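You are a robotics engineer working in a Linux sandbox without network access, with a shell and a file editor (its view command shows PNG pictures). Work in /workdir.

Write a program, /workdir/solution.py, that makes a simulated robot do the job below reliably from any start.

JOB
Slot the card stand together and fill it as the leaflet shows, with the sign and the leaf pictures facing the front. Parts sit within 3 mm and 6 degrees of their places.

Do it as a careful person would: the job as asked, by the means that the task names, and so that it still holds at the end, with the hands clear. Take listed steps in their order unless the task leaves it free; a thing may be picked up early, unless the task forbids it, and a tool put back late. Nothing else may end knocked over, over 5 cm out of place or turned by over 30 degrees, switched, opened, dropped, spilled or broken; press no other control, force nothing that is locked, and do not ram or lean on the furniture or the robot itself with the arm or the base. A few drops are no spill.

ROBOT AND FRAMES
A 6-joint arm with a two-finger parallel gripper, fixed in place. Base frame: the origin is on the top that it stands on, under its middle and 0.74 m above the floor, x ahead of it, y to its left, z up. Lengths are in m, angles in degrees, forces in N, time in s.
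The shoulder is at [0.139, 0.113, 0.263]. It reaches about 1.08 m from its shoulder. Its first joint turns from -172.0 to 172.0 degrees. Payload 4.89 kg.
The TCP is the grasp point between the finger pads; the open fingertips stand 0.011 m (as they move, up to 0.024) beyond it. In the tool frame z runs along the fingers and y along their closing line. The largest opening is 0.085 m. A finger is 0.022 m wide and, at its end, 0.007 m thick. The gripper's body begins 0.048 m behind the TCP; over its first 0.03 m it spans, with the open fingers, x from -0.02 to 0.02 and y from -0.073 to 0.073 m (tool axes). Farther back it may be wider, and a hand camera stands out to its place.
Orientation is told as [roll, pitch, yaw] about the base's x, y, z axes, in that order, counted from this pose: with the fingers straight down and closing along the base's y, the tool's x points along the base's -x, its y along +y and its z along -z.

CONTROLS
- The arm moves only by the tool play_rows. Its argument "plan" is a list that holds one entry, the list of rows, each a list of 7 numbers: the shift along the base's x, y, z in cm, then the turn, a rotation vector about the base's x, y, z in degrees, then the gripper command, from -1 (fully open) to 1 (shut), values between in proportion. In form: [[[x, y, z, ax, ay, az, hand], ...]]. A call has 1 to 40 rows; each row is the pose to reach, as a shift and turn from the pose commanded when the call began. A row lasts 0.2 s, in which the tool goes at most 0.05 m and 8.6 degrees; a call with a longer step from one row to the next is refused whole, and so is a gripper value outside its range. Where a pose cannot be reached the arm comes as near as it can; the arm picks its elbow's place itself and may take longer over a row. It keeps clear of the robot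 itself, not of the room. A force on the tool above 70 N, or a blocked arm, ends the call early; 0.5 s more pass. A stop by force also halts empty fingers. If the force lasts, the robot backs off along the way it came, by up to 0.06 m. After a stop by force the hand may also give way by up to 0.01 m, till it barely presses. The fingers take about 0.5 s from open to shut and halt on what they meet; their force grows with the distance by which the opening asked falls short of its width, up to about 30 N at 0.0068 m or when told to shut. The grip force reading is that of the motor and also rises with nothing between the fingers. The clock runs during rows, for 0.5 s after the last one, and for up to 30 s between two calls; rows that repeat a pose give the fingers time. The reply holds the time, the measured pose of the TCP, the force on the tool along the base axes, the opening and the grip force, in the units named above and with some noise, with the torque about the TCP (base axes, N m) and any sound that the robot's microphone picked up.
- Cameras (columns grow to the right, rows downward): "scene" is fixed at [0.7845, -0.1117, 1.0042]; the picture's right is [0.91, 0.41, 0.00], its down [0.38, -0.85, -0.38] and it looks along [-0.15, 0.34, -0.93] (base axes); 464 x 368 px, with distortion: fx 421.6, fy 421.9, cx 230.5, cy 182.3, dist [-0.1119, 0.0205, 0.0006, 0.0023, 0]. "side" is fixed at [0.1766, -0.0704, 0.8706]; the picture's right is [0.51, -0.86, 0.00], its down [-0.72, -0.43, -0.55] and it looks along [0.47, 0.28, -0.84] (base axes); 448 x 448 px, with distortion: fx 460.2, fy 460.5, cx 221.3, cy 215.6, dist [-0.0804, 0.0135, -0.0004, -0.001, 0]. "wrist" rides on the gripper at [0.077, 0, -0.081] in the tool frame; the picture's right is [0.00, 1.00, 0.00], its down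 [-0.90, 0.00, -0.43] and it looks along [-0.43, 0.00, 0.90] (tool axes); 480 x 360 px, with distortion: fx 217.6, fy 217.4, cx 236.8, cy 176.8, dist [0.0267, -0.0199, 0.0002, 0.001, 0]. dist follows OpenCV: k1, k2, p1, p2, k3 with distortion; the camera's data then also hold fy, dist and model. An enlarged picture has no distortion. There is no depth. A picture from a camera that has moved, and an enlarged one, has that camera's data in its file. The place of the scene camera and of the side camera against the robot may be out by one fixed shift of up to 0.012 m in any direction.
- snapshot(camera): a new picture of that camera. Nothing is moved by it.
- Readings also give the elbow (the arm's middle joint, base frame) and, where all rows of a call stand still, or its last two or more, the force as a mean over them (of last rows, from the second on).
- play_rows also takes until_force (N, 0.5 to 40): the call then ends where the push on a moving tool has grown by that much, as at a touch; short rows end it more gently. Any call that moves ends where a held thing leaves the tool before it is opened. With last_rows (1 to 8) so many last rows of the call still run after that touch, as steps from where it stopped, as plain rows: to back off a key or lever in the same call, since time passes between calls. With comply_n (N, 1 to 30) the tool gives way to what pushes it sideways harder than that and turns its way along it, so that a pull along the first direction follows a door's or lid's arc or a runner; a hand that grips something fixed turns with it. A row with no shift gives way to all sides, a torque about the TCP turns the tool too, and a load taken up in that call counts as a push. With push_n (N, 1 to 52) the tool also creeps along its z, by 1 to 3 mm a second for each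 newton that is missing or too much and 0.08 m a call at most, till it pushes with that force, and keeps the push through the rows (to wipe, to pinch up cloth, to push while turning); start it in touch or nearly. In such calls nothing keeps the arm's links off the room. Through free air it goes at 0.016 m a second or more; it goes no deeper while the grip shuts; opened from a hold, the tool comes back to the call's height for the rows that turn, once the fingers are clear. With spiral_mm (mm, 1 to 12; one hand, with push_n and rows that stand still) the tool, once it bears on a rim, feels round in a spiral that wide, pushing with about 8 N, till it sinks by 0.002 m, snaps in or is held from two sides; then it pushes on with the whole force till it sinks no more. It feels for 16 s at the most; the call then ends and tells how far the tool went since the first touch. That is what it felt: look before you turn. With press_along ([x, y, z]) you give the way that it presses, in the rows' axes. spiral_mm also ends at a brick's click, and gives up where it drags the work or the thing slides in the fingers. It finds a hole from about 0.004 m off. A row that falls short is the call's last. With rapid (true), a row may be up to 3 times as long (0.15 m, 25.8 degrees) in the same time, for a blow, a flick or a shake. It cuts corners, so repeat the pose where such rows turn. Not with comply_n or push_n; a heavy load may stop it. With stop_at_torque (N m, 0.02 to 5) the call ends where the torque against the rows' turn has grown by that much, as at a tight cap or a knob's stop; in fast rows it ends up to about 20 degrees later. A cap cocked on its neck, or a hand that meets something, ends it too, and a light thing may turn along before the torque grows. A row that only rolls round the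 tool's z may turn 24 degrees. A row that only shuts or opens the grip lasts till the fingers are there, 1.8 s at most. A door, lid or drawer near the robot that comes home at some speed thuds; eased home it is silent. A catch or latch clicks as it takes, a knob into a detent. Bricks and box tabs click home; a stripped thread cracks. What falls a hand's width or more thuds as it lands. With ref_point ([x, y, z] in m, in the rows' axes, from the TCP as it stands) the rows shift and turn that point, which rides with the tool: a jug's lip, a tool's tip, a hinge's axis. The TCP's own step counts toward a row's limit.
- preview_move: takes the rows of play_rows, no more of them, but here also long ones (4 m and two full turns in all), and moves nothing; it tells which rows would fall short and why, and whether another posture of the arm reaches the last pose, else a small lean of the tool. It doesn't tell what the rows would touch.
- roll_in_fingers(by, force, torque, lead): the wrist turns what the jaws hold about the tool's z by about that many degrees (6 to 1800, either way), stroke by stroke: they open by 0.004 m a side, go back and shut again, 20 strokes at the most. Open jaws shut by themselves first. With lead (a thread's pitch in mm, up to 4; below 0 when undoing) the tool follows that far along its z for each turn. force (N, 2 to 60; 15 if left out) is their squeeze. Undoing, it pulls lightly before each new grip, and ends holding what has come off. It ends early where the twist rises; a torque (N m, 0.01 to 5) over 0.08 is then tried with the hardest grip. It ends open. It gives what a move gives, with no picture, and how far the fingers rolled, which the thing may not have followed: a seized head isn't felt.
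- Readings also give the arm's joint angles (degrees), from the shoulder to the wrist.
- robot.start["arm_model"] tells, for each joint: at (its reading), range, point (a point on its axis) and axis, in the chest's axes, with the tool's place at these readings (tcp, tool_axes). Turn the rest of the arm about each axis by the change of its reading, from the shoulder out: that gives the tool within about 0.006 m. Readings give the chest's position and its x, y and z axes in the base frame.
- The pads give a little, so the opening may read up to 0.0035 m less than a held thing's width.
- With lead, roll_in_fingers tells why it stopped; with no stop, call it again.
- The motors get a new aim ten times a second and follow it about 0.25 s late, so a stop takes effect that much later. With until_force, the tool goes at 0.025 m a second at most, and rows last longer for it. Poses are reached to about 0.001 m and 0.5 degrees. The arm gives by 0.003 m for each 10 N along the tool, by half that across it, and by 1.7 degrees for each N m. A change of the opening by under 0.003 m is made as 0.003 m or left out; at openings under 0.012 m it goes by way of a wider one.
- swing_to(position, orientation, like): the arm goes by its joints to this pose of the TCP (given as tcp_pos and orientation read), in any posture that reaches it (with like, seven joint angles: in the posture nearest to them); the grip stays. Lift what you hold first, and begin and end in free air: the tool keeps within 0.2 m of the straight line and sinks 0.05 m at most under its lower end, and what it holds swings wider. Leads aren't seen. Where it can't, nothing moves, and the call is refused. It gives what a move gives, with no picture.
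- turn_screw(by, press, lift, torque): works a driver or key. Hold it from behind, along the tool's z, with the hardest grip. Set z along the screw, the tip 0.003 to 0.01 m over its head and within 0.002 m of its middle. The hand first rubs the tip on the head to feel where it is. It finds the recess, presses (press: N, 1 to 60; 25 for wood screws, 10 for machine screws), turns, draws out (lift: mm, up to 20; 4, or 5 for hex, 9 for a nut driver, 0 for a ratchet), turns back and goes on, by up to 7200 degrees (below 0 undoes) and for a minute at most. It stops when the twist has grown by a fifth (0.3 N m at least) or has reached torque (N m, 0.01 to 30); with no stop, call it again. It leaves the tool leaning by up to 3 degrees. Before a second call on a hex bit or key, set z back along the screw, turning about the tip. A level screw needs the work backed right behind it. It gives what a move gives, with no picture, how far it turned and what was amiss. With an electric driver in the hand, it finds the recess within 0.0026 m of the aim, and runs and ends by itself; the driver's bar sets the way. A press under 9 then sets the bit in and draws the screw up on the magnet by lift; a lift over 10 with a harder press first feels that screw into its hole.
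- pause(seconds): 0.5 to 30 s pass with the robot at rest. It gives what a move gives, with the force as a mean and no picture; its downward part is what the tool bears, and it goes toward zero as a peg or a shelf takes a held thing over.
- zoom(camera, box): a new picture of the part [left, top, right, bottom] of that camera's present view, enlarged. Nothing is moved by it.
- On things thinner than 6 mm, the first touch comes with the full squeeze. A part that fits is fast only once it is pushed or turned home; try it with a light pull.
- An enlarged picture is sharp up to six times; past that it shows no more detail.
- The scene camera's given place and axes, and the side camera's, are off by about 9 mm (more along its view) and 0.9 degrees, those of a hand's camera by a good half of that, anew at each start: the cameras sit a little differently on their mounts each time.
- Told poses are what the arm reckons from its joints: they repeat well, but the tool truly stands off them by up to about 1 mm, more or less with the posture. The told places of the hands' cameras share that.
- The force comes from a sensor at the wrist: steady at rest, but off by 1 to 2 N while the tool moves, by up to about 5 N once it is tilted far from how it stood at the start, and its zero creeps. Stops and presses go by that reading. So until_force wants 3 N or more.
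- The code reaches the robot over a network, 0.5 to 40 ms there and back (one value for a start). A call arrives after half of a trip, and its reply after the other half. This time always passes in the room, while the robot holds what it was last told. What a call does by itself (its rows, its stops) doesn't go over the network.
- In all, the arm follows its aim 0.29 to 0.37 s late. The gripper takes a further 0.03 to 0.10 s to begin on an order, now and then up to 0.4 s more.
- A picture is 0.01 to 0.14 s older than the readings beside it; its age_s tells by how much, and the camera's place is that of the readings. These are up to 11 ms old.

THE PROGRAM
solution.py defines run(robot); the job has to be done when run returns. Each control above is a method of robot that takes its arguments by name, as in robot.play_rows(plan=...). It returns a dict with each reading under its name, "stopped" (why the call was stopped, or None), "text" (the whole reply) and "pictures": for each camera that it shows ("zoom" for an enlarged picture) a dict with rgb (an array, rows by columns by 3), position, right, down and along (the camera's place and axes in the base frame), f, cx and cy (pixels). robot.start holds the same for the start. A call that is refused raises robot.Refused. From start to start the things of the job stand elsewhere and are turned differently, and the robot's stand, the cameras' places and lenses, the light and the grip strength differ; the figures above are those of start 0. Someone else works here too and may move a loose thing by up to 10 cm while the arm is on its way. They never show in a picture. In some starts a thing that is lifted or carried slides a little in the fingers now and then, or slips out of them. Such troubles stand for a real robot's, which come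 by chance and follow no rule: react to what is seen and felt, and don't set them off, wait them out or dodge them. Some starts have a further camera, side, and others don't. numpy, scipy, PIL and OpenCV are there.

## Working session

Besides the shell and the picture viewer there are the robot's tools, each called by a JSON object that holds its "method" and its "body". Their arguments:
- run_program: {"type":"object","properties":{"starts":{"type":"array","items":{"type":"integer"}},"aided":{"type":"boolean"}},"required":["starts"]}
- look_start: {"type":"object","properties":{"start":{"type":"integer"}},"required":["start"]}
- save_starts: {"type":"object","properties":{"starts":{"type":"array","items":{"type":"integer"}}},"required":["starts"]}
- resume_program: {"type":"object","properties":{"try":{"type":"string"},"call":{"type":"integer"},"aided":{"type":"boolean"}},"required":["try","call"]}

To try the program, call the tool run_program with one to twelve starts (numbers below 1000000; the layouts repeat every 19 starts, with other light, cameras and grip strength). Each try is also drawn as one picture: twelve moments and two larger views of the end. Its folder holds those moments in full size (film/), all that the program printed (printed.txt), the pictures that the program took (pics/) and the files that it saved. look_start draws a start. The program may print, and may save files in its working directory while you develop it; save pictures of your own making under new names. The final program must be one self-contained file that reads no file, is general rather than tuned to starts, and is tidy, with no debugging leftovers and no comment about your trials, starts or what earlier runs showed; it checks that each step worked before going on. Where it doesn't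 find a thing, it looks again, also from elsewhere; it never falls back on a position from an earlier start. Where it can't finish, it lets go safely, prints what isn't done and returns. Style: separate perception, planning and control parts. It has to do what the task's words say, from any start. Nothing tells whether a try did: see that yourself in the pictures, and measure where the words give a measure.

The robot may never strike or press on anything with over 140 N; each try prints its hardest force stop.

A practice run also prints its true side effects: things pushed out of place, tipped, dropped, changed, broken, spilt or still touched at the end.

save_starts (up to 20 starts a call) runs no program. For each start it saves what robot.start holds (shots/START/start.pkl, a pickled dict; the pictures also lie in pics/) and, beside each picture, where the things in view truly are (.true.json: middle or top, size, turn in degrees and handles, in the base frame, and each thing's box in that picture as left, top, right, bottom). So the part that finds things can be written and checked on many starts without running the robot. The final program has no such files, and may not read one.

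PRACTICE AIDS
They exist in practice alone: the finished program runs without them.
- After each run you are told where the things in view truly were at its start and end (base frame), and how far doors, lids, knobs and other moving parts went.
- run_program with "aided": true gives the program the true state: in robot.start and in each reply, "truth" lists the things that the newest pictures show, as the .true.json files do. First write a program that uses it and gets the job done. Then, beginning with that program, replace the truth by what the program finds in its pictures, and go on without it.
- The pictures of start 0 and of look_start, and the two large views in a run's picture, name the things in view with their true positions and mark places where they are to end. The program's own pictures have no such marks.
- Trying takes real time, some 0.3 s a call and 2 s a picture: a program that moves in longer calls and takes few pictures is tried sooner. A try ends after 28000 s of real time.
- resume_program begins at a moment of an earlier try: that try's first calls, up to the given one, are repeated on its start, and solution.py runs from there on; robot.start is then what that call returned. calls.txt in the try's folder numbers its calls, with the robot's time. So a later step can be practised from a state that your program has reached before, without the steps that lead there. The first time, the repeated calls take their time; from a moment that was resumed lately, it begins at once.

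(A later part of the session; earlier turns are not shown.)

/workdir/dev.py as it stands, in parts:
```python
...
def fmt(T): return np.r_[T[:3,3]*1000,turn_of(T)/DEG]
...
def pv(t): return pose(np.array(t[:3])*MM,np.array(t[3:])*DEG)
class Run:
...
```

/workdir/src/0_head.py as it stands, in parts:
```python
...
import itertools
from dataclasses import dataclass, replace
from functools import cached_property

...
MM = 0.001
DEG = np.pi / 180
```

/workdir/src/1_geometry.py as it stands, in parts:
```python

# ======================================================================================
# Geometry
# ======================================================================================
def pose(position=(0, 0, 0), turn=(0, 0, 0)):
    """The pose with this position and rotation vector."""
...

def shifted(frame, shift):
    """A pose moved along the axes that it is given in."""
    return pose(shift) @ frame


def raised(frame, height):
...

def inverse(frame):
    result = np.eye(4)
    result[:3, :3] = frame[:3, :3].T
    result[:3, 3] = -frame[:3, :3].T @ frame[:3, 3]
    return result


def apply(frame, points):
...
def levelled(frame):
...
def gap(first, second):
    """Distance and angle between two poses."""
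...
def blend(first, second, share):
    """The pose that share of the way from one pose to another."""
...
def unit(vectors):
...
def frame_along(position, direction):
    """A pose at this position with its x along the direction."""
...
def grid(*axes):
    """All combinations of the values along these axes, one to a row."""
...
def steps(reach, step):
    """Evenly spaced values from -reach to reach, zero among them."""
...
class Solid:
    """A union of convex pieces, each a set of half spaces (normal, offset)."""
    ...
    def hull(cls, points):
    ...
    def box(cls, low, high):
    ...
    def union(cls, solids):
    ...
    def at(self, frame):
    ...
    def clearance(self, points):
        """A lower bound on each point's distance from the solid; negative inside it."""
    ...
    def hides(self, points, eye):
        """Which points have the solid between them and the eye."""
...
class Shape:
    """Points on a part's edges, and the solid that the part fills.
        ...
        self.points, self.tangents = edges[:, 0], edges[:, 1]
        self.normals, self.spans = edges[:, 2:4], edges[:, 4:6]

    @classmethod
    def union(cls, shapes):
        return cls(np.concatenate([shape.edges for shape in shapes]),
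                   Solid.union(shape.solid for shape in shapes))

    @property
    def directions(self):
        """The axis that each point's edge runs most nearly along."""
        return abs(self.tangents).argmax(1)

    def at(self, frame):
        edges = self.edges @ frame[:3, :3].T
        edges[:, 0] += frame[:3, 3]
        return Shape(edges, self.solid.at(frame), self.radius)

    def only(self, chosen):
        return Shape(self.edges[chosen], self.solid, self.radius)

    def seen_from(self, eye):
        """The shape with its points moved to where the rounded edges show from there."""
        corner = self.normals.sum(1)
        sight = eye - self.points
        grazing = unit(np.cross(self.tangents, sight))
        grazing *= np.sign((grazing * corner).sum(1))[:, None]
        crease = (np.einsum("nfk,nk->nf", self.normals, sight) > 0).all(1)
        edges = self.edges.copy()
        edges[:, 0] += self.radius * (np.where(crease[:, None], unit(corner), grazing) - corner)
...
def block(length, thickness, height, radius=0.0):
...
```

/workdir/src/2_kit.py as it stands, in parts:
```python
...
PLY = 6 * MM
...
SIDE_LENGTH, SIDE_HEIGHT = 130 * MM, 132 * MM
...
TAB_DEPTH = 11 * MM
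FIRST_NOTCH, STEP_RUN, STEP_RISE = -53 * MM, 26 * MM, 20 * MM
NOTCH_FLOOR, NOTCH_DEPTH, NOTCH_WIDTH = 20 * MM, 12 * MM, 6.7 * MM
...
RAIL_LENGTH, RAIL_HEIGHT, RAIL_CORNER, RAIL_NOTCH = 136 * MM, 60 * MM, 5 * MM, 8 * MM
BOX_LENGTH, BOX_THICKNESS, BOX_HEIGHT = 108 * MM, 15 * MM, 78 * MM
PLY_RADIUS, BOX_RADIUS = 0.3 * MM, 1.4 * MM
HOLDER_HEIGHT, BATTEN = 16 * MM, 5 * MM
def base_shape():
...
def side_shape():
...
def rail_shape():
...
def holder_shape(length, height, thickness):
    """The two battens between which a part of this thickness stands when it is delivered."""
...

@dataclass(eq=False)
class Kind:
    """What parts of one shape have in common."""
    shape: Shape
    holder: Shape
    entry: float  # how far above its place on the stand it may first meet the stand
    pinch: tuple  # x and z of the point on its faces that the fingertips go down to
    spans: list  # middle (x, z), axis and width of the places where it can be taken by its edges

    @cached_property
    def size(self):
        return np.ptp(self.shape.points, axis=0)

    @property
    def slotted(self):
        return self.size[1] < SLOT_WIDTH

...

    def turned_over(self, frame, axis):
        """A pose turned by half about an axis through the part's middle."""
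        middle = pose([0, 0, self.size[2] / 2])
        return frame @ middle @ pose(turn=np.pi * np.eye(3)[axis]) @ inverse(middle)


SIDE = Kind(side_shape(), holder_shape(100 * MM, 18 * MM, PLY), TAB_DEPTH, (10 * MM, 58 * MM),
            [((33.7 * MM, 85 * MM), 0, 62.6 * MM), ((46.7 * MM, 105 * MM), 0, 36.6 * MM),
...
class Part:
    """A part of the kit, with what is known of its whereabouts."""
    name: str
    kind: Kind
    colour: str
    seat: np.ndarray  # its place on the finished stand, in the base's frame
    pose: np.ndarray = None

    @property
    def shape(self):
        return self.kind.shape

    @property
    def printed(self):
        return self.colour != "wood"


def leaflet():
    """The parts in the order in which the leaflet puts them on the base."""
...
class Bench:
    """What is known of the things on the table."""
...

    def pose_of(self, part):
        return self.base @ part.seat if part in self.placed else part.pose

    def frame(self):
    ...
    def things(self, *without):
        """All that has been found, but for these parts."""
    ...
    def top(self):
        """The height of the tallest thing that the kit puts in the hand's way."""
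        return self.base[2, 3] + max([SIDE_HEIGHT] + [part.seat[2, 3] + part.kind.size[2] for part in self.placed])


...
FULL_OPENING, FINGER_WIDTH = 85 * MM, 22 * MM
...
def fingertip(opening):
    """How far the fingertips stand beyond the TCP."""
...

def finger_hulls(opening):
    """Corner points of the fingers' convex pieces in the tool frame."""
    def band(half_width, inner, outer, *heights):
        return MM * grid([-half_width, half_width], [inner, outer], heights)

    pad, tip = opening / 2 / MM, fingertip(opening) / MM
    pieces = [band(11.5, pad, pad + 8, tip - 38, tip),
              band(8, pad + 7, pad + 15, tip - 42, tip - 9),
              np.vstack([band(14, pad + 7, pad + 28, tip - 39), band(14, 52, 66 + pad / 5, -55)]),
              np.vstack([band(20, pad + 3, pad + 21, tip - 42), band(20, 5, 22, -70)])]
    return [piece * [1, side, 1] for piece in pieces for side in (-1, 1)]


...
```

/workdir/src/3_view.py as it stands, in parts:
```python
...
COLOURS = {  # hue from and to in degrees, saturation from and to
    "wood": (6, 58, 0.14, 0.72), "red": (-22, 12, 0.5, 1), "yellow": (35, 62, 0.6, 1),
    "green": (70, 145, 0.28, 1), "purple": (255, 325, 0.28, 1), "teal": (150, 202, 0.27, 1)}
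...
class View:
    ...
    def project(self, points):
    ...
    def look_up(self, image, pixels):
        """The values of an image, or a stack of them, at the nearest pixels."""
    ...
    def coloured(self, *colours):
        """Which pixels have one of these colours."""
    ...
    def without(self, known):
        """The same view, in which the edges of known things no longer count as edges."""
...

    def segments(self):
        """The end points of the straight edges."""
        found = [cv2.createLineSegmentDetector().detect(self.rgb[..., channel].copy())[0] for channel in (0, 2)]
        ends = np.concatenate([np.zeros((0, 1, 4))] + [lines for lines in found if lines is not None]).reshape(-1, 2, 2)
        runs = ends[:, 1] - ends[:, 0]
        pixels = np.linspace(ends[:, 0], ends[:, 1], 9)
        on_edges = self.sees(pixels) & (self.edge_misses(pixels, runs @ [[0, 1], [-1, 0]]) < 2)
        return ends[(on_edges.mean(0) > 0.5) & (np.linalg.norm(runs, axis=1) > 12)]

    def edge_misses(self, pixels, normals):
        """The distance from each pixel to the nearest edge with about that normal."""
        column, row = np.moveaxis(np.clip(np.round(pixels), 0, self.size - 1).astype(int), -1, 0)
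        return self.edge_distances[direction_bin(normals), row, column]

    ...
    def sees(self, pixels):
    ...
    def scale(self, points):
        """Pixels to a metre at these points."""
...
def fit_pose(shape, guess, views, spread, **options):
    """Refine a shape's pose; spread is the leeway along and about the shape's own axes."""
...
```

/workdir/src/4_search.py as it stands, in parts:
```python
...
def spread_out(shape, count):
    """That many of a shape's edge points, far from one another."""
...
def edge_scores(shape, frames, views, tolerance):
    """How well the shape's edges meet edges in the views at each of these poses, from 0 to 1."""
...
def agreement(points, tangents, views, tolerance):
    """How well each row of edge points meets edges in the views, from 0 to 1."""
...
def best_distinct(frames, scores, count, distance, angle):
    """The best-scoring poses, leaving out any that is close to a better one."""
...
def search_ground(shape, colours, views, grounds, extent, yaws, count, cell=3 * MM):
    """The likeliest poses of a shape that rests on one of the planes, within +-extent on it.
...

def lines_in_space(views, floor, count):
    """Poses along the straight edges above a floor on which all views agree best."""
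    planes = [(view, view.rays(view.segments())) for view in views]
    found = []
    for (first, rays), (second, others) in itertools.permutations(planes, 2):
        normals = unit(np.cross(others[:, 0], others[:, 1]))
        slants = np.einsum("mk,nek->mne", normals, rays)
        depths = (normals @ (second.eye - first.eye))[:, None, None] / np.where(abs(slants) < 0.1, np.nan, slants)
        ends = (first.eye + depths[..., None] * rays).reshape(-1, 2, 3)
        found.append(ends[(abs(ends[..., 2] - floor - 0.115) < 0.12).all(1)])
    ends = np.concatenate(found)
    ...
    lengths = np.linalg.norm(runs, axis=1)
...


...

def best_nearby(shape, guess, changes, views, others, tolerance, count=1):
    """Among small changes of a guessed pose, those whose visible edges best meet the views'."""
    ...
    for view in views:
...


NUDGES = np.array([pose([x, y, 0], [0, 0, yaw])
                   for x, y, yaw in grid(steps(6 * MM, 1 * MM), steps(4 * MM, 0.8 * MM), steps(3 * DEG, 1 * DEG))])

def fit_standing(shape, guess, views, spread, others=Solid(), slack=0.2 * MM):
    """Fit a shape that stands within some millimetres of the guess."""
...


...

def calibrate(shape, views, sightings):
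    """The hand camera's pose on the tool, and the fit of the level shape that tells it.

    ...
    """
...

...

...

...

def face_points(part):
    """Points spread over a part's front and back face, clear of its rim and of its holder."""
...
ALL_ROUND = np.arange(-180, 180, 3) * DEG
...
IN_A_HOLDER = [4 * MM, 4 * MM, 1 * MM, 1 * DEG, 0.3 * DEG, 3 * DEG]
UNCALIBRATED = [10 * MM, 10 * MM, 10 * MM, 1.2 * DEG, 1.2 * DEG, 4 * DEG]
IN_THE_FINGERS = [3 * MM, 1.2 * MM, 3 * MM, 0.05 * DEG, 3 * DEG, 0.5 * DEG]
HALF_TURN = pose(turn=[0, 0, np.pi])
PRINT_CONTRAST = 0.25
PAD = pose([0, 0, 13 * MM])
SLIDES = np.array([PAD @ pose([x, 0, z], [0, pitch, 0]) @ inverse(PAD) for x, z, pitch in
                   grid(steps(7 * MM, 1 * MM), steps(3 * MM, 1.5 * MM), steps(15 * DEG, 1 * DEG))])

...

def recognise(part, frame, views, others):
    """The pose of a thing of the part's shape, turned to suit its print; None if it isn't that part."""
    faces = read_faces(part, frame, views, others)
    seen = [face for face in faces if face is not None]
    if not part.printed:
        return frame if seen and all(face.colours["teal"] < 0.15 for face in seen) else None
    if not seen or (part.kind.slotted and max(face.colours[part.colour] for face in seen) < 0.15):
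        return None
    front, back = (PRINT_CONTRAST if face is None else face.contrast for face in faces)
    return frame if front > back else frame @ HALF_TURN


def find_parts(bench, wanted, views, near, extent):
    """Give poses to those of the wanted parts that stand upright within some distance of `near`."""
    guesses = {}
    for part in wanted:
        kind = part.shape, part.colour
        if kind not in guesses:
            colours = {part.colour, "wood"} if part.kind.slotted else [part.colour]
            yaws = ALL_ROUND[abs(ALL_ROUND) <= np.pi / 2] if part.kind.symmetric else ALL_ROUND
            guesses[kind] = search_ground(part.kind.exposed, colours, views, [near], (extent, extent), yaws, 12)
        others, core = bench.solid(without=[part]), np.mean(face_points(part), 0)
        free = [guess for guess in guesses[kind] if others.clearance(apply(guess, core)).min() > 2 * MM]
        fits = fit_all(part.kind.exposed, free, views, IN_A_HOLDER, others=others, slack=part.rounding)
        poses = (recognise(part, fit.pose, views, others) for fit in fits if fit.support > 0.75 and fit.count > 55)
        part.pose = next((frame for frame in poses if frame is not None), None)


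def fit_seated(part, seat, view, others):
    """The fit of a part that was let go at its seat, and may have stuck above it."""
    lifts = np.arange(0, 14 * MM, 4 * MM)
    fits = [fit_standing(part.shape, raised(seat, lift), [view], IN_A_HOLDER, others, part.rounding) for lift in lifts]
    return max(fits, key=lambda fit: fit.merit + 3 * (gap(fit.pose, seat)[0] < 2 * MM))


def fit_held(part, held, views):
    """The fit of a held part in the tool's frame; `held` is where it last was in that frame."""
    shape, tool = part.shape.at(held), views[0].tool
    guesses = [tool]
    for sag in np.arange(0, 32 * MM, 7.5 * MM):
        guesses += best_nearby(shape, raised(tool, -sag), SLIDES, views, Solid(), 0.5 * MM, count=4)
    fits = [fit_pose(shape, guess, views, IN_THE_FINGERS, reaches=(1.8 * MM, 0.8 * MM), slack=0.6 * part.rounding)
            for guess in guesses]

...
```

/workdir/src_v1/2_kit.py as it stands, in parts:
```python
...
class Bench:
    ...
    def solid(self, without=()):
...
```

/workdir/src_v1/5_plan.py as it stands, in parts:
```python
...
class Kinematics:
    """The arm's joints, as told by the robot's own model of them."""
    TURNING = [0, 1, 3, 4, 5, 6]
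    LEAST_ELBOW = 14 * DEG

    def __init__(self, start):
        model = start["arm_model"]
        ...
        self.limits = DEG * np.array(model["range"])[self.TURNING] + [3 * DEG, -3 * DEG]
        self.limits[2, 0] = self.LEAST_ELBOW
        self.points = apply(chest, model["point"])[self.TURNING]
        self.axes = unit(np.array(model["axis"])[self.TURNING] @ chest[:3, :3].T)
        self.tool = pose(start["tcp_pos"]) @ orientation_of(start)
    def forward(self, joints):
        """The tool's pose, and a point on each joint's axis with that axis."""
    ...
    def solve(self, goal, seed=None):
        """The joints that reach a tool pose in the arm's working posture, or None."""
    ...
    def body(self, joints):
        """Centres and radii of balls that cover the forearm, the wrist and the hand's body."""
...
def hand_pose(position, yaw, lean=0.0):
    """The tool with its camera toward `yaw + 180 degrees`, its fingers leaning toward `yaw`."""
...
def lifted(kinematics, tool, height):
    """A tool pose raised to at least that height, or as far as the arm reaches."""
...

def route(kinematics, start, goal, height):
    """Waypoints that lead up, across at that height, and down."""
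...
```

View /workdir/pics/o.png

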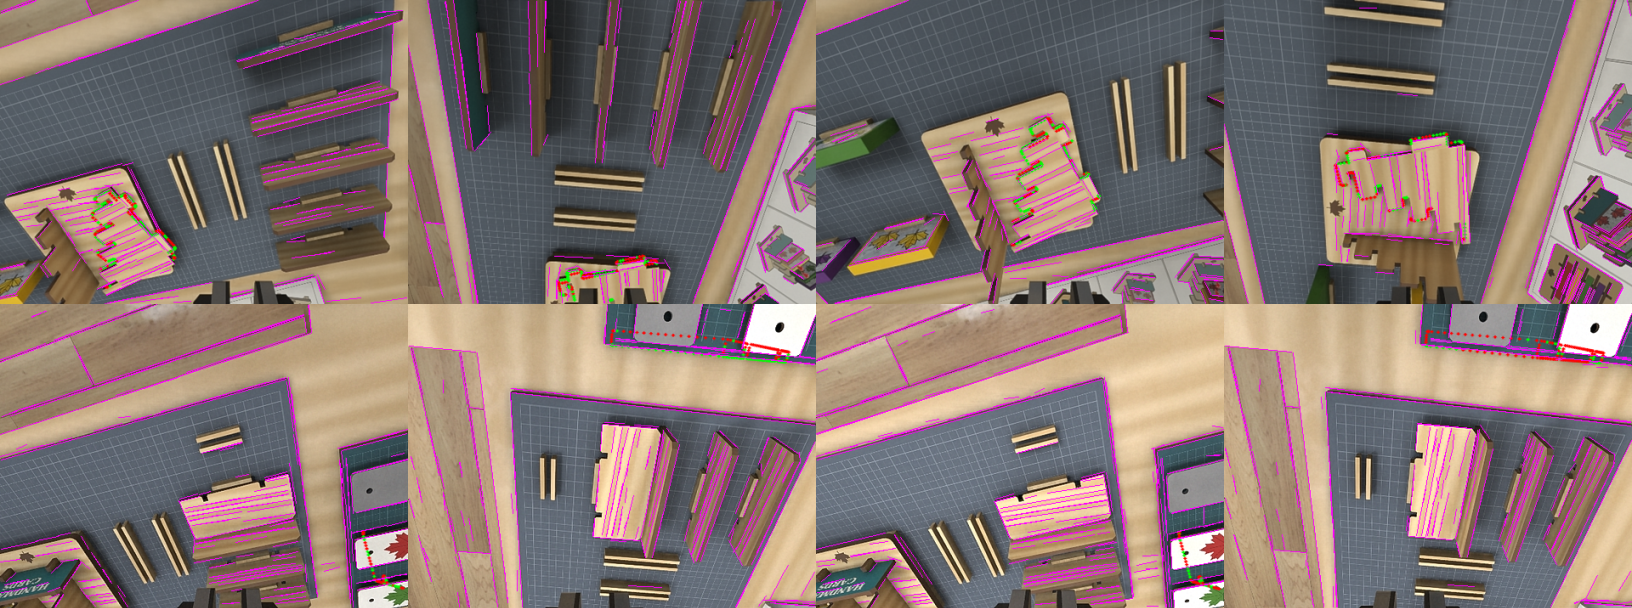

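```bash
cd /workdir; cat > ed.py <<'E'
def edit(f,*pairs):
    s=open(f).read()
    for a,b in pairs:
        assert s.count(a)==1,(f,a,s.count(a))
        s=s.replace(a,b)
    open(f,'w').write(s)
def between(f,a,b,new):
    s=open(f).read(); i=s.index(a); j=len(s) if b is None else s.index(b,i)
    open(f,'w').write(s[:i]+new+s[j:])
E
python - <<'E'
from ed import *
edit('src/0_head.py',("from dataclasses import dataclass, replace\nfrom functools import cached_property","from dataclasses import dataclass, field, replace\nfrom functools import cached_property, lru_cache"))
edit('src/1_geometry.py',("def shifted(frame, shift):",'''def pose_from(position, y, z):
    """The pose with this position and these two axes."""
    result = pose(position)
    result[:3, :3] = np.array([np.cross(y, z), y, z]).T
    return result


def shifted(frame, shift):'''),
("def inverse(frame):",'''def backed_off(tool, distance):
    return tool @ pose([0, 0, -distance])


def inverse(frame):'''))
between('src/2_kit.py',"SIDE = Kind(","@dataclass(eq=False)\nclass Part",'''SIDE = Kind(side_shape(), holder_shape(100 * MM, 18 * MM, PLY), TAB_DEPTH, (10 * MM, 58 * MM))
RAIL = Kind(rail_shape(), holder_shape(50 * MM, 14 * MM, PLY), NOTCH_DEPTH + STEP_RISE, (0, RAIL_HEIGHT - 20 * MM))
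BOX = Kind(block(BOX_LENGTH, BOX_THICKNESS, BOX_HEIGHT, BOX_RADIUS), holder_shape(60 * MM, 18 * MM, BOX_THICKNESS),
           RAIL_HEIGHT - RAIL_NOTCH - NOTCH_DEPTH, (0, BOX_HEIGHT - 18 * MM))


''')
edit('src/2_kit.py',
("    spans: list  # middle (x, z), axis and width of the places where it can be taken by its edges\n",""),
('''    def turned_over(self, frame, axis):
        """A pose turned by half about an axis through the part's middle."""
        middle = pose([0, 0, self.size[2] / 2])
''','''    @property
    def middle(self):
        return np.array([0, 0, self.size[2] / 2])

    def outline(self, face):
        """The edges round its front (-1) or back (1) face."""
        return self.shape.only(self.shape.normals[:, 1, 1] * face > 0.9)

    def turned_over(self, frame, axis):
        """A pose turned by half about an axis through the part's middle."""
        middle = pose(self.middle)
'''),
("    pose: np.ndarray = None\n","    pose: np.ndarray = None\n    hints: list = field(default_factory=list)  # positions near which it was lost\n"),
('''    def pose_of(self, part):
        return self.base @ part.seat if part in self.placed else part.pose
''','''    @property
    def floor(self):
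        return self.base[2, 3]

    def pose_of(self, part):
        return self.base @ part.seat if part in self.placed else part.pose

    def is_seated(self, part, frame):
        """Whether a part at this pose is in its place on the stand, with some tolerance to spare."""
        middle = pose(part.kind.middle)
        ways = [frame] if part.printed or not part.kind.symmetric else [frame, part.kind.turned_over(frame, 2)]
        gaps = [gap(way @ middle, self.base @ part.seat @ middle) for way in ways]
        return any(distance < 2.5 * MM and angle < 4 * DEG for distance, angle in gaps)
'''),
('''        return self.base[2, 3] + max([SIDE_HEIGHT] + [part.seat[2, 3] + part.kind.size[2] for part in self.placed])
''','''        return max(self.floor + SIDE_HEIGHT, self.things().points[:, 2].max())

    def ground(self):
        """The corners, in the base's frame, of the level area that the kit was laid out on."""
        points = apply(inverse(self.base), Shape.union([self.base_shape.at(self.base)] + self.holders).points)
        return points[:, :2].min(0) - 20 * MM, points[:, :2].max(0) + 20 * MM
'''))
between('src/2_kit.py',"def finger_hulls(opening):",None,'''@lru_cache
def finger_hulls(opening):
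    """Corner points of the convex pieces of the fingers and the palm, in the tool frame."""
    def band(half_width, inner, outer, *heights):
        return MM * grid([-half_width, half_width], [inner, outer], heights)

    pad, tip = opening / 2 / MM, fingertip(opening) / MM
    pieces = [band(11.5, pad, pad + 8, tip - 38, tip),
              band(8, pad + 7, pad + 15, tip - 42, tip - 9),
              np.vstack([band(14, pad + 7, pad + 28, tip - 39), band(14, 52, 66 + pad / 5, -55)]),
              np.vstack([band(20, pad + 3, pad + 21, tip - 42), band(20, 5, 22, -70)]),
              band(24, 0, 40, -90, -48)]
    return np.array([piece * [1, side, 1] for piece in pieces for side in (-1, 1)])


@lru_cache
def finger_solid(opening):
    return Solid.union(Solid.hull(piece) for piece in finger_hulls(opening))


def pinched(held):
    """A part's pose in the tool's frame once the pads have squared up and centred its faces."""
    normal = held[:3, 1] * np.sign(held[1, 1])
    result = held.copy()
    result[:3, :3] = pose(turn=np.cross(normal, [0, 1, 0]))[:3, :3] @ held[:3, :3]
    result[1, 3] = 0
    return result
''')
between('src/3_view.py',"    def segments(self):","    def edge_misses",'''    def segments(self, zone, count):
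        """The end points of the boldest straight edges in front of a zone."""
        found = [cv2.createLineSegmentDetector().detect(self.rgb[..., channel].copy())[0] for channel in (0, 2)]
        ends = np.concatenate([np.zeros((0, 1, 4))] + [lines for lines in found if lines is not None]).reshape(-1, 2, 2)
        runs = ends[:, 1] - ends[:, 0]
        normals, lengths = unit(runs @ [[0, 1], [-1, 0]]), np.linalg.norm(runs, axis=1)
        pixels = np.linspace(ends[:, 0], ends[:, 1], 9)
        fresh = (self.sees(pixels) & (self.edge_misses(pixels, normals) < 2)).mean(0) > 0.5
        fresh &= (lengths > 12) & zone.hides(self.eye + self.rays(ends.mean(1)), self.eye)
        image = np.log(np.moveaxis(self.rgb, 2, 0) + 20.0)
        rises = (self.look_up(image, pixels + 2 * normals) - self.look_up(image, pixels - 2 * normals)).mean(1)
        boldness = abs(rises).max(0) * np.sqrt(lengths)
        return ends[fresh][np.argsort(-boldness[fresh])[:count]]

''')
between('src/4_search.py',"def lines_in_space(","def best_nearby(",'''def lines_in_space(views, zone, known, count):
    """Poses along those straight edges in a zone, and off the known solid, on which the views agree best."""
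    planes = [(view, view.rays(view.segments(zone, 70))) for view in views]
    found = [np.zeros((0, 2, 3))]
    for (first, rays), (second, others) in itertools.permutations(planes, 2):
        normals = unit(np.cross(others[:, 0], others[:, 1]))
        slants = np.einsum("mk,nek->mne", normals, rays)
        depths = (normals @ (second.eye - first.eye))[:, None, None] / np.where(abs(slants) < 0.1, 1e-6, slants)
        ends = (first.eye + depths[..., None] * rays).reshape(-1, 2, 3)
        ends = ends[(zone.clearance(ends) < 0).all(1)]
        found.append(ends[known.clearance(ends.mean(1)) > 1.5 * MM])
    ends = np.concatenate(found)
    runs = (ends[:, 1] - ends[:, 0]) * np.sign((ends[:, 1] - ends[:, 0]) @ [0.8, 0.5, 0.3])[:, None]
    lengths = np.linalg.norm(runs, axis=1)
    scores = agreement(np.linspace(ends[:, 0], ends[:, 1], 9, axis=1), unit(runs)[:, None], views, 0)
    scores *= np.minimum(lengths / 0.06, 1) ** 0.25 * (lengths < 0.15)
    best = np.argsort(-scores)[:20 * count]
    frames = np.array([frame_along(ends[i].mean(0), unit(runs[i])) for i in best]).reshape(-1, 4, 4)
    return best_distinct(frames, scores[best], count, 10 * MM, 10 * DEG)


def search_space(kind, views, zone, known, count):
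    """The likeliest poses of a part that rests in any way in a zone, on its floor or on the known solid.

    Each point of a face's outline is laid on each straight edge in sight and rolled about it.
    """
    lines = lines_in_space(views, zone, known, 30)
    eye = np.mean([view.eye for view in views], 0)
    rolls = np.array([pose(turn=[angle, 0, 0]) for angle in np.arange(0, 360, 5) * DEG])
    frames, scores = [np.zeros((0, 4, 4))], [np.zeros(0)]
    for face in (-1,) if kind.symmetric else (-1, 1):
        anchors, probes = spread_out(kind.outline(face), 90), spread_out(kind.outline(face), 14)
        mounts = np.array([inverse(frame_along(point, way * tangent)) for way in (-1, 1)
                           for point, tangent in zip(anchors.points, anchors.tangents)])
        mounts = (rolls[:, None] @ mounts).reshape(-1, 4, 4)
        for line in lines:
            tried = line @ mounts
            tried = tried[(tried[:, :3, 1] * (eye - tried[:, :3, 3])).sum(1) * face > 0]
            tried = tried[(zone.clearance(probes.points @ tried[:, :3, :3].transpose(0, 2, 1)
                                          + tried[:, None, :3, 3]) < 0).all(1)]
            tried = tried[np.argsort(-edge_scores(probes, tried, views, 3 * MM))[:150]]
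            frames.append(tried)
            scores.append(edge_scores(anchors, tried, views, 2 * MM))
    return best_distinct(np.concatenate(frames), np.concatenate(scores), count, 5 * MM, 8 * DEG)


''')
between('src/4_search.py',"def fit_standing(","def calibrate(",'''def fit_resting(shape, guess, views, spread, others=Solid(), slack=0.2 * MM):
    """Fit a shape that rests within some millimetres of the guess; spread is told in level axes."""
    level = levelled(guess)
    tilt = inverse(level) @ guess
    start = best_nearby(shape.at(tilt), level, NUDGES, views, others, 0.7 * MM)[0]
    reaches = (5 * MM, 2.5 * MM) if spread[2] > 5 * MM else (2.2 * MM,)
    fit = fit_pose(shape.at(tilt), start, views, spread, others=others, reaches=reaches, slack=slack)
    return replace(fit, pose=fit.pose @ tilt)


def fit_all(shape, guesses, views, spread, **options):
    """The fits from all these guesses, the best first."""
    fits = [fit_resting(shape, guess, views, spread, **options) for guess in guesses]
    return sorted(fits, key=lambda fit: -fit.support * min(fit.count, 120))


''')
between('src/4_search.py',"def face_points(part):","# ======================================================================================\n# Perception: recognising",'''@lru_cache
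def face_points(kind):
    """Points spread over a part's front and back face, clear of its rim and of its holder."""
    length, thickness, height = kind.size
    points = grid(steps(length / 2, 2 * MM), [0], np.arange(HOLDER_HEIGHT + 6 * MM, height, 2 * MM))
    inside = [kind.shape.solid.clearance(points + shift) < 1e-6 for shift in 7 * MM * grid([-1, 1], [0], [-1, 1])]
    return [points[np.all(inside, 0)] + [0, side * (thickness / 2 + 0.2 * MM), 0] for side in (-1, 1)]


@dataclass
class Face:
    """What a broad face shows: the share of each colour, and how much print stands out on it."""
    colours: dict
    contrast: float
    view: View


def read_faces(kind, frame, views, others):
    """The front and the back face, each from the view that shows most of it; None if none does."""
    faces = []
    for side, points in zip((-1, 1), face_points(kind)):
        points, face, most = apply(frame, points), None, 0
        for view in views:
            pixels = view.project(points)
            squareness = unit(view.eye - points) @ frame[:3, 1] * side
            shown = view.sees(pixels) & (squareness > 0.15) & ~others.hides(points, view.eye)
            area = (shown * squareness * view.scale(points) ** 2).sum()
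            if shown.mean() > 0.3 and area > most:
                dark, pale = np.percentile(view.look_up(view.rgb.min(2), pixels[shown]), [12, 88])
                colours = {name: view.look_up(view.coloured(name), pixels[shown]).mean() for name in COLOURS}
                face, most = Face(colours, (pale - dark) / (pale + dark + 30), view), area
        faces.append(face)
    return faces


''')
edit('src/4_search.py',("HALF_TURN = pose(turn=[0, 0, np.pi])\n",""),
("IN_THE_FINGERS =","ANYHOW = [4 * MM] * 3 + [4 * DEG] * 3\nIN_THE_FINGERS ="),
("PRINT_CONTRAST = 0.25\n","PRINT_CONTRAST = 0.25\nLEAF_TIPS = MM * np.vstack([grid([-26, -23, -20], [-7.5], [59, 62, 65]), grid([19, 23, 27], [-7.5], [45, 48])])\nLOOKOUT_REACH = 0.2\n"))
between('src/4_search.py',"def recognise(","def fit_held(",'''def recognise(part, frame, views, others):
    """The pose of a thing of the part's shape, turned to suit its print; None if it isn't that part."""
    kind = part.kind
    faces = read_faces(kind, frame, views, others)
    shares = {name: max([face.colours[name] for face in faces if face], default=0) for name in COLOURS}
    if shares[part.colour] < 0.12 or (not part.printed and shares["teal"] > 0.15):
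        return None
    if not part.printed:
        return frame
    front, back = (PRINT_CONTRAST if face is None else face.contrast for face in faces)
    frame, face = (frame, faces[0]) if front > back else (kind.turned_over(frame, 2), faces[1])
    if kind is not BOX or face is None:
        return frame
    return max([frame, kind.turned_over(frame, 1)], key=lambda way: face.view.look_up(
        face.view.coloured(part.colour), face.view.project(apply(way, LEAF_TIPS))).mean())


def rests(kind, frame, floor, others, tolerance):
    """Whether a part at this pose touches the floor or the other things, and sinks into neither."""
    inner = np.mean(face_points(kind), 0)[::7]
    points = apply(frame, np.vstack([kind.shape.points, inner]))
    lowest = min(points[:, 2].min() - floor, others.clearance(points).min())
    sunk = (others.clearance(apply(frame, inner)) < 0).mean()
    return abs(lowest) < tolerance and sunk < 0.1


def upright_guesses(part, views, near, others):
    """Poses at which a part may stand upright near a level pose, clear of other things."""
    kind = part.kind
    colours = {part.colour, "wood"} if kind.slotted else [part.colour]
    yaws = ALL_ROUND[abs(ALL_ROUND) <= np.pi / 2] if kind.symmetric else ALL_ROUND
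    guesses = search_ground(kind.exposed, colours, views, [near], (LOOKOUT_REACH,) * 2, yaws, 16)
    return [guess for guess in guesses if others.clearance(apply(guess, face_points(kind)[0])).min() > 0][:8]


def find_delivered(bench, part, views, near):
    """The pose of a part that stands in its holder near a level pose, or None."""
    known = bench.things(part)
    guesses = upright_guesses(part, [view.without(known) for view in views], near, known.solid)
    fits = fit_all(part.kind.exposed, guesses, views, IN_A_HOLDER, others=known.solid)
    poses = (recognise(part, fit.pose, views, known.solid) for fit in fits if fit.support > 0.7 and fit.count > 55)
    return next((frame for frame in poses if frame is not None), None)


def fit_fallen(bench, part, guesses, views, reaches):
    """The best fit of a part that lies in any way, from these guesses; None if none is that part."""
    kind, others = part.kind, bench.things(part).solid
    centred, middle = kind.shape.at(pose(-kind.middle)), pose(kind.middle)
    fits = [fit_pose(centred, guess @ middle, views, ANYHOW, others=others, reaches=reaches, slack=0.3 * MM)
            for guess in guesses]
    for fit in sorted(fits, key=lambda fit: -fit.merit):
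        frame = fit.pose @ inverse(middle)
        if fit.support > 0.62 and fit.count > 60 and rests(kind, frame, bench.floor, others, 3.5 * MM):
            frame = recognise(part, frame, views, others)
            if frame is not None:
                return replace(fit, pose=frame)
    return None


def find_fallen(bench, part, views, near):
    """The fit of a part that stands or lies in any way near a level pose, or None."""
    known = bench.things(part)
    fresh = [view.without(known) for view in views]
    zone = Solid.box([-LOOKOUT_REACH, -LOOKOUT_REACH, -4 * MM], [LOOKOUT_REACH, LOOKOUT_REACH, 0.26]).at(near)
    guesses = [guess for guess in search_space(part.kind, fresh, zone, known.solid, 100)
               if rests(part.kind, guess, bench.floor, known.solid, 12 * MM)]
    guesses = guesses[:20] + upright_guesses(part, fresh, near, known.solid)[:4]
    return fit_fallen(bench, part, guesses, views, (5 * MM, 3 * MM, 1.5 * MM))


def refit_fallen(bench, part, frame, views):
    """The fit of a part in closer views, which also tell a rail's top from its foot; or None."""
    ways = [frame, part.kind.turned_over(frame, 1)] if part.kind is RAIL else [frame]
    shifts = np.vstack([np.zeros(3), 3 * MM * np.eye(3), -3 * MM * np.eye(3)])
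    return fit_fallen(bench, part, [way @ pose(shift) for way in ways for shift in shifts], views, (3 * MM, 1.5 * MM))


def seems_seated(bench, part, views):
    """Whether a part that was let go at its seat shows there, rather than stuck above it or aside."""
    seat, others = bench.base @ part.seat, bench.things(part).solid
    fits = [fit_resting(part.shape, raised(seat, lift), views, IN_A_HOLDER, others) for lift in (0, 6 * MM, 12 * MM)]
    best = max(fits, key=lambda fit: fit.merit + 3 * bench.is_seated(part, fit.pose))
    return best.support > 0.72 and bench.is_seated(part, best.pose)


''')
edit('src/4_search.py',("reaches=(1.8 * MM, 0.8 * MM), slack=0.6 * part.rounding)\n            for guess in guesses]","reaches=(1.8 * MM, 0.8 * MM)) for guess in guesses]"))

edit('src/5_plan.py',("        self.limits[2, 0] = self.LEAST_ELBOW\n","        self.limits[2, 0] = self.LEAST_ELBOW\n        self.limits[4] = self.WRIST_BEND\n"),
("    LEAST_ELBOW = 14 * DEG\n","    LEAST_ELBOW = 14 * DEG\n    WRIST_BEND = 20 * DEG, 160 * DEG\n"))
between('src/5_plan.py',"def route(",None,'''def route(kinematics, start, goal, outline, height):
    """Waypoints that lead up, across and down, with the outline's points crossing above that height.

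    The outline is given in the tool's frame. The tool turns the way that the joints allow.
    """
    ends = [kinematics.solve(frame) for frame in (start, goal)]
    waypoints = []
    for share in np.linspace(0, 1, 5):
        tool = blend(start, goal, share)
        if 0 < share < 1 and all(joints is not None for joints in ends):
            tool[:3, :3] = kinematics.forward(ends[0] + share * (ends[1] - ends[0]))[0][:3, :3]
        waypoints.append(lifted(kinematics, tool, height - (outline @ tool[2, :3]).min()))
    return waypoints + [goal]


# ======================================================================================
# Planning: grasps, and moves that stand a fallen part up
# ======================================================================================

STAND_OFF = 60 * MM
LEANS = steps(60 * DEG, 15 * DEG)
UPRIGHT = [np.eye(4)]
ON_END = [pose(turn=[0, way * np.pi / 2, 0]) for way in (-1, 1)]
FLAT = [pose(turn=[way * np.pi / 2, 0, 0]) for way in (-1, 1)]


@dataclass(eq=False)
class Grasp:
    tool: np.ndarray  # in the part's frame
    width: float  # between the pads once they hold it
    opening: float  # between them on the way there

    @property
    def by_faces(self):
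        return abs(self.tool[1, 1]) > 0.9


def pinch(site, width, leeway, yaw, lean):
    """The grasp that closes along a site's y, with a fingertip's corner down at the site's level."""
    tips = hand_pose([0, 0, FINGER_WIDTH / 2 * abs(np.sin(lean))], yaw, lean)
    return Grasp(backed_off(site @ tips, fingertip(width)), width, min(width + leeway, FULL_OPENING))


def seat_grasps(kind):
    """Grasps by the faces from above, with which a part can go into the stand; the most upright first."""
    x, z = kind.pinch
    leans = [(0, 0), (8, 5), (14, 12), (19, 20), (23, 28), (26, 36), (30, 38)] if kind.symmetric else [(0, 0)]
    for (lean, offset), yaw in itertools.product(leans, (0, np.pi)):
        yield pinch(pose([x - offset * MM * np.cos(yaw), 0, z]), kind.size[1], 22 * MM, yaw, lean * DEG)


def face_grasps(kind):
    """Grasps by the faces, from all round the outline."""
    rim = spread_out(kind.outline(1), 22)
    for point, outward in zip(rim.points * [1, 0, 1], rim.normals[:, 0]):
        site = pose_from(point - 18 * MM * outward, [0, 1, 0], outward)
        yield from (pinch(site, kind.size[1], 20 * MM, yaw, lean) for lean in LEANS for yaw in (0, np.pi))


def edge_grasps(kind, frame):
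    """Grasps with level pads on two opposite edges of a part that lies at this pose."""
    rim, up, taken = kind.outline(1), frame[2, :3], []
    points, normals = rim.points * [1, 0, 1], rim.normals[:, 0]
    for i, j in zip(*np.nonzero(np.triu(normals @ normals.T < -0.99))):
        span, middle, along = (points[i] - points[j]) @ normals[i], (points[i] + points[j]) / 2, rim.tangents[i]
        closing = unit(np.cross(up, along))
        opposite = abs((points[i] - points[j]) @ along) < 3 * MM and 15 * MM < span < FULL_OPENING - 6 * MM
        level = abs(up @ along) < 0.75 and abs(closing @ normals[i]) > np.cos(32 * DEG)
        if opposite and level and all(np.linalg.norm(middle - other) > 6 * MM for other in taken):
            taken.append(middle)
            outward = np.cross(along, closing)
            width, depth = abs(np.array([closing, outward]) @ np.array([span * normals[i], [0, kind.size[1], 0]]).T).sum(1)
            for short, lean, yaw in itertools.product((-4 * MM, 0.7 * MM, 1.8 * MM), LEANS, (0, np.pi)):
                site = pose_from(middle - (depth / 2 - short) * outward, closing, outward)
                yield pinch(site, width, 12 * MM, yaw, lean)


def grip_area(kind, grasp):
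    """The lesser of the two pads' areas of contact."""
    cell = 1.5 * MM
    pad = grid(steps(FINGER_WIDTH / 2 - cell, cell), [grasp.width / 2 - 0.7 * MM],
               fingertip(grasp.width) - np.arange(cell / 2, 34 * MM, cell))
    return min((kind.shape.solid.clearance(apply(grasp.tool, pad * [1, side, 1])) < 0).sum()
               for side in (-1, 1)) * cell ** 2


def slant(tool):
    """The angle of the fingers from straight down."""
    return np.arccos(np.clip(-tool[2, 2], -1, 1))


class Room:
    """Tells where the arm can take or leave a part without touching anything else."""

    def __init__(self, kinematics, bench, part, *ignored):
        self.kinematics, self.bench, self.part, self.kind = kinematics, bench, part, part.kind
        self.things = bench.things(part, *ignored)
        self.low, self.high = bench.ground()
        self.leaflet = Solid.box([-1, self.high[1] + 35 * MM, 0], [1, 1, 0.29]).at(bench.base)

    def above_floor(self, tool, grasp):
        return all(apply(tool, finger_hulls(opening))[..., 2].min() > self.bench.floor + 0.2 * MM
                   for opening in (grasp.width, grasp.opening))

    @staticmethod
    def hand_clear(tool, opening, things):
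        corners, points = finger_hulls(opening).reshape(-1, 3), apply(inverse(tool), things.points)
        near = points[((points > corners.min(0)) & (points < corners.max(0))).all(1)]
        return (finger_solid(opening).clearance(near).min(initial=1) > 0.2 * MM
                and things.solid.clearance(apply(tool, corners)).min() > 0.2 * MM)

    def arm_clear(self, tool, things):
        joints = self.kinematics.solve(tool)
        if joints is None:
            return False
        centres, radii = self.kinematics.body(joints)
        room = np.min([Solid.union([things.solid, self.leaflet]).clearance(centres),
                       centres[:, 2] - self.bench.floor - 25 * MM], 0)
        return (room > radii + 3 * MM).all()

    def allows(self, frame, grasp):
        """Whether the hand gets to and from the part at this pose, both with it and without it."""
        tool = frame @ grasp.tool
        everything = Shape.union([self.things, self.kind.shape.at(frame)])
        away = backed_off(tool, STAND_OFF)
        empty = [backed_off(tool, share * STAND_OFF) for share in (0, 0.2, 0.5, 1)] + [raised(away, 50 * MM)]
        return (self.above_floor(tool, grasp)
                and all(self.hand_clear(each, grasp.opening, everything) for each in empty)
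                and all(self.hand_clear(raised(tool, lift * MM), grasp.width, self.things) for lift in (0, 20, 50))
                and all(self.arm_clear(each, everything) for each in (tool, away))
                and self.arm_clear(raised(tool, BOX_HEIGHT + 25 * MM), self.things))

    def seat_grasp(self, frame):
        """A grasp with which the part goes straight from this pose to its seat, or None."""
        seat = self.bench.base @ self.part.seat
        places = [seat, raised(seat, self.kind.entry + 35 * MM)]
        return next((grasp for grasp in seat_grasps(self.kind) if self.allows(frame, grasp)
                     and all(self.kinematics.solve(place @ grasp.tool) is not None for place in places)), None)

    def resting(self, attitude, spot, yaw):
        """The part's pose on the floor, with its middle over a spot that is given in the base's frame."""
        turned = pose(turn=[0, 0, yaw]) @ attitude @ pose(-self.kind.middle)
        return self.bench.base @ shifted(turned, [*spot, -apply(turned, self.kind.corners)[:, 2].min()])

    @cached_property
    def spots(self):
        """The roomiest spots on the kit's ground, in the base's frame."""
        spots = grid(*(np.arange(low + 20 * MM, high - 20 * MM, 15 * MM) for low, high in zip(self.low, self.high)))
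        taken = apply(inverse(self.bench.base), self.things.points[::3])[:, :2]
        room = np.linalg.norm(spots[:, None] - taken, axis=2).min(1)
        room *= self.things.solid.clearance(apply(self.bench.base, np.c_[spots, np.full(len(spots), 5 * MM)])) > 0
        frames = best_distinct(np.array([pose([*spot, 0]) for spot in spots]), room, 10, 40 * MM, np.pi)
        return [frame[:2, 3] for frame in frames]

    def places(self, attitude, grasp):
        """Free poses on the floor at which the part can be left with this grasp."""
        for spot, yaw in itertools.product(self.spots, np.arange(0, 360, 30) * DEG):
            frame = self.resting(attitude, spot, yaw)
            points = apply(frame, self.kind.shape.points)
            foot = apply(inverse(self.bench.base), points[points[:, 2] < self.bench.floor + 2 * MM])[:, :2]
            if (((foot > self.low) & (foot < self.high)).all()
                    and self.things.solid.clearance(points * [1, 1, 0] + [0, 0, self.bench.floor + 5 * MM]).min() > 8 * MM
                    and self.things.solid.clearance(points).min() > 15 * MM and self.allows(frame, grasp)):
                yield frame

    def options(self, frame, attitudes):
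        """Pairs of a grasp at this pose and an attitude to leave the part in, the safest first."""
        rated = []
        for grasp in itertools.chain(face_grasps(self.kind), edge_grasps(self.kind, frame)):
            tool = frame @ grasp.tool
            ends = [(self.resting(attitude, [0, 0], 0) @ grasp.tool, attitude) for attitude in attitudes
                    if slant(tool) < 76 * DEG and slant(attitude @ grasp.tool) < 76 * DEG]
            ends = [(end, attitude) for end, attitude in ends if self.above_floor(end, grasp)]
            area = grip_area(self.kind, grasp) if ends and self.above_floor(tool, grasp) else 0
            if area > 18 * MM ** 2:
                lever = np.linalg.norm(apply(grasp.tool, [0, 0, fingertip(grasp.width)]) - self.kind.middle)
                cost = 8 * MM / np.sqrt(area) * (1.5 + lever / (40 * MM)) + slant(tool) ** 2
                rated += [(cost + slant(end) ** 2, grasp, attitude) for end, attitude in ends]
        return ((grasp, attitude) for _, grasp, attitude in sorted(rated, key=lambda entry: entry[0])
                if self.allows(frame, grasp))

    def move(self, frame, attitudes, useful=lambda place: True):
        """A grasp at this pose and a useful place to leave the part at in one of the attitudes; or None."""
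        moves = ((grasp, place) for grasp, attitude in itertools.islice(self.options(frame, attitudes), 24)
                 for place in itertools.islice(self.places(attitude, grasp), 3))
        return next((move for move in itertools.islice(moves, 18) if useful(move[1])), None)

    def stand_up(self, frame):
        """A move that leaves the part upright and ready to be taken to its seat, or None."""
        return self.move(frame, UPRIGHT, self.seat_grasp)

    def progress(self, frame):
        """A move that stands the part up, or else makes that easier; or None."""
        return self.stand_up(frame) or self.move(frame, ON_END, self.stand_up) or self.move(frame, FLAT)


def next_move(kinematics, bench, part):
    """What to move for a part that can't go straight to its seat: (thing, grasp, place), or None.

    The thing is the part itself if the hand can get at it, or else a neighbour that is in the way.
    """
    move = Room(kinematics, bench, part).progress(part.pose)
    if move:
        return part, *move
    points = apply(part.pose, part.shape.points)
    loose = {other: other.shape.solid.at(other.pose).clearance(points).min() for other in bench.parts
             if other is not part and other not in bench.placed and other.pose is not None}
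    for other in sorted(loose, key=loose.get)[:2]:
        move = loose[other] < 50 * MM and Room(kinematics, bench, other).progress(other.pose)
        if move:
            return other, *move
    return None
''')
E
python - <<'E'
from dev import *
import time,pickle
for run in ('013_start20','013_start24','013_start25','011_start16'):
    R=Run(run); K=Kinematics(R.L[0][2]); b=Bench(); b.base=R.base
    for p,(x,y,a) in zip(b.parts,[(-135,-24,90),(-190,-24,90),(-295,-150,0),(-295,-90,0),(-295,-30,0),(-295,30,0),(-295,90,0),(305,-93,0),(165,37,0),(165,-93,0),(305,37,0)]):
        p.pose=b.base@pv([x,y,0,0,0,a]); b.holders.append(p.kind.holder.at(p.pose))
    print(run,fmt(b.base)); t=time.time(); out=[]
    for p in b.parts:
        g=Room(K,b,p).seat_grasp(p.pose); out.append(None if g is None else round(slant(g.tool)/DEG)); b.placed.append(p)
    print(out,time.time()-t)
E
```

```text
013_start20 [759.43 229.74   8.32   0.     0.    -0.59]
[0, 0, 0, 0, 0, 0, 0, 23, None, 0, 26] 0.8431994915008545
013_start24 [ 629.45 -321.93    9.39    0.      0.    -44.7 ]
[0, 0, 0, 0, 0, 0, 0, 8, None, 0, 14] 0.5379054546356201
013_start25 [ 623.88 -316.08    8.71    0.      0.    -43.66]
[0, 0, 0, 0, 0, 0, 0, 8, None, 0, 14] 0.5624096393585205
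011_start16 [760.29 231.42   8.79   0.     0.     0.19]
[0, 0, 0, 0, 0, 0, 0, 23, None, 0, 26] 0.8137679100036621
```

```bash
cd /workdir; cat > devb.py <<'E'
from dev import *
import time
def nominal(R,placed=0):
    b=Bench(); b.base=R.base
    for p,(x,y,a) in zip(b.parts,[(-135,-24,90),(-190,-24,90),(-295,-150,0),(-295,-90,0),(-295,-30,0),(-295,30,0),(-295,90,0),(305,-93,0),(165,37,0),(165,-93,0),(305,37,0)]):
        p.pose=b.base@pv([x,y,0,0,0,a]); b.holders.append(p.kind.holder.at(p.pose))
    b.placed=b.parts[:placed]
    return b,Kinematics(R.L[0][2])
E
python - <<'E'
from devb import *
for run in ('013_start20','013_start24'):
    R=Run(run); b,K=nominal(R,8); p=b.parts[8]; r=Room(K,b,p)
    for g in list(seat_grasps(BOX))[:8]:
        tool=p.pose@g.tool; j=K.solve(tool)
        if j is None: print('noik'); continue
        c,rad=K.body(j); m=r.things.solid.clearance(c)-rad; k=m.argmin()
        print(round(slant(g.tool)/DEG),j/DEG,r.hand_clear(tool,g.opening,r.things),(m.min()*1000).round(),apply(inverse(tool),c[k])*1000,apply(inverse(b.base),c[k])*1000,((r.leaflet.clearance(c)-rad).min()*1000).round())
print(K.limits/DEG)
E
```

```text
0 [ 8.51 72.84 25.1  97.97 89.97  9.14] True -6.0 [ 83.01  -0.   -93.  ] [ 81.99  37.   176.86] 74.0
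0 [   8.53   72.86   25.04   97.87   90.04 -170.84] True 50.0 [ -32.24    5.05 -174.92] [132.76  31.95 258.77] 73.0
8 [  8.95  64.54  44.25 116.71  91.29   9.49] True -9.0 [ 83.01  -0.   -93.  ] [ 61.54  37.   165.7 ] 74.0
noik
14 [  9.35  60.37  55.   129.2   92.36   9.69] True -19.0 [ 83.23  -0.07 -93.07] [ 43.95  36.93 155.98] 74.0
noik
19 [  9.73  57.73  62.73 139.2   93.31   9.81] True -22.0 [ 83.09  -0.03 -93.03] [ 28.38  36.97 147.05] 74.0
noik
0 [-39.38  56.66  57.61 114.27  89.97   5.31] True -6.0 [ 83.03  -0.01 -93.  ] [ 81.97  36.99 176.86] 73.0
noik
8 [-39.09  52.32  68.72 129.    90.75   5.54] True -9.0 [ 83.01  -0.01 -93.01] [ 61.53  36.99 165.7 ] 73.0
noik
14 [-38.83  49.73  76.46 140.12  91.39   5.68] True -19.0 [ 83.01  -0.01 -93.01] [ 44.18  36.99 155.97] 73.0
noik
19 [-38.58  48.    82.58 149.48  91.96   5.77] True -22.0 [ 83.01  -0.01 -93.01] [ 28.46  36.99 147.06] 73.0
noik
[[-167.  167.]
 [ -92.  109.]
 [  14.  161.]
 [ -63.  270.]
 [  20.  160.]
 [-172.  172.]]
```

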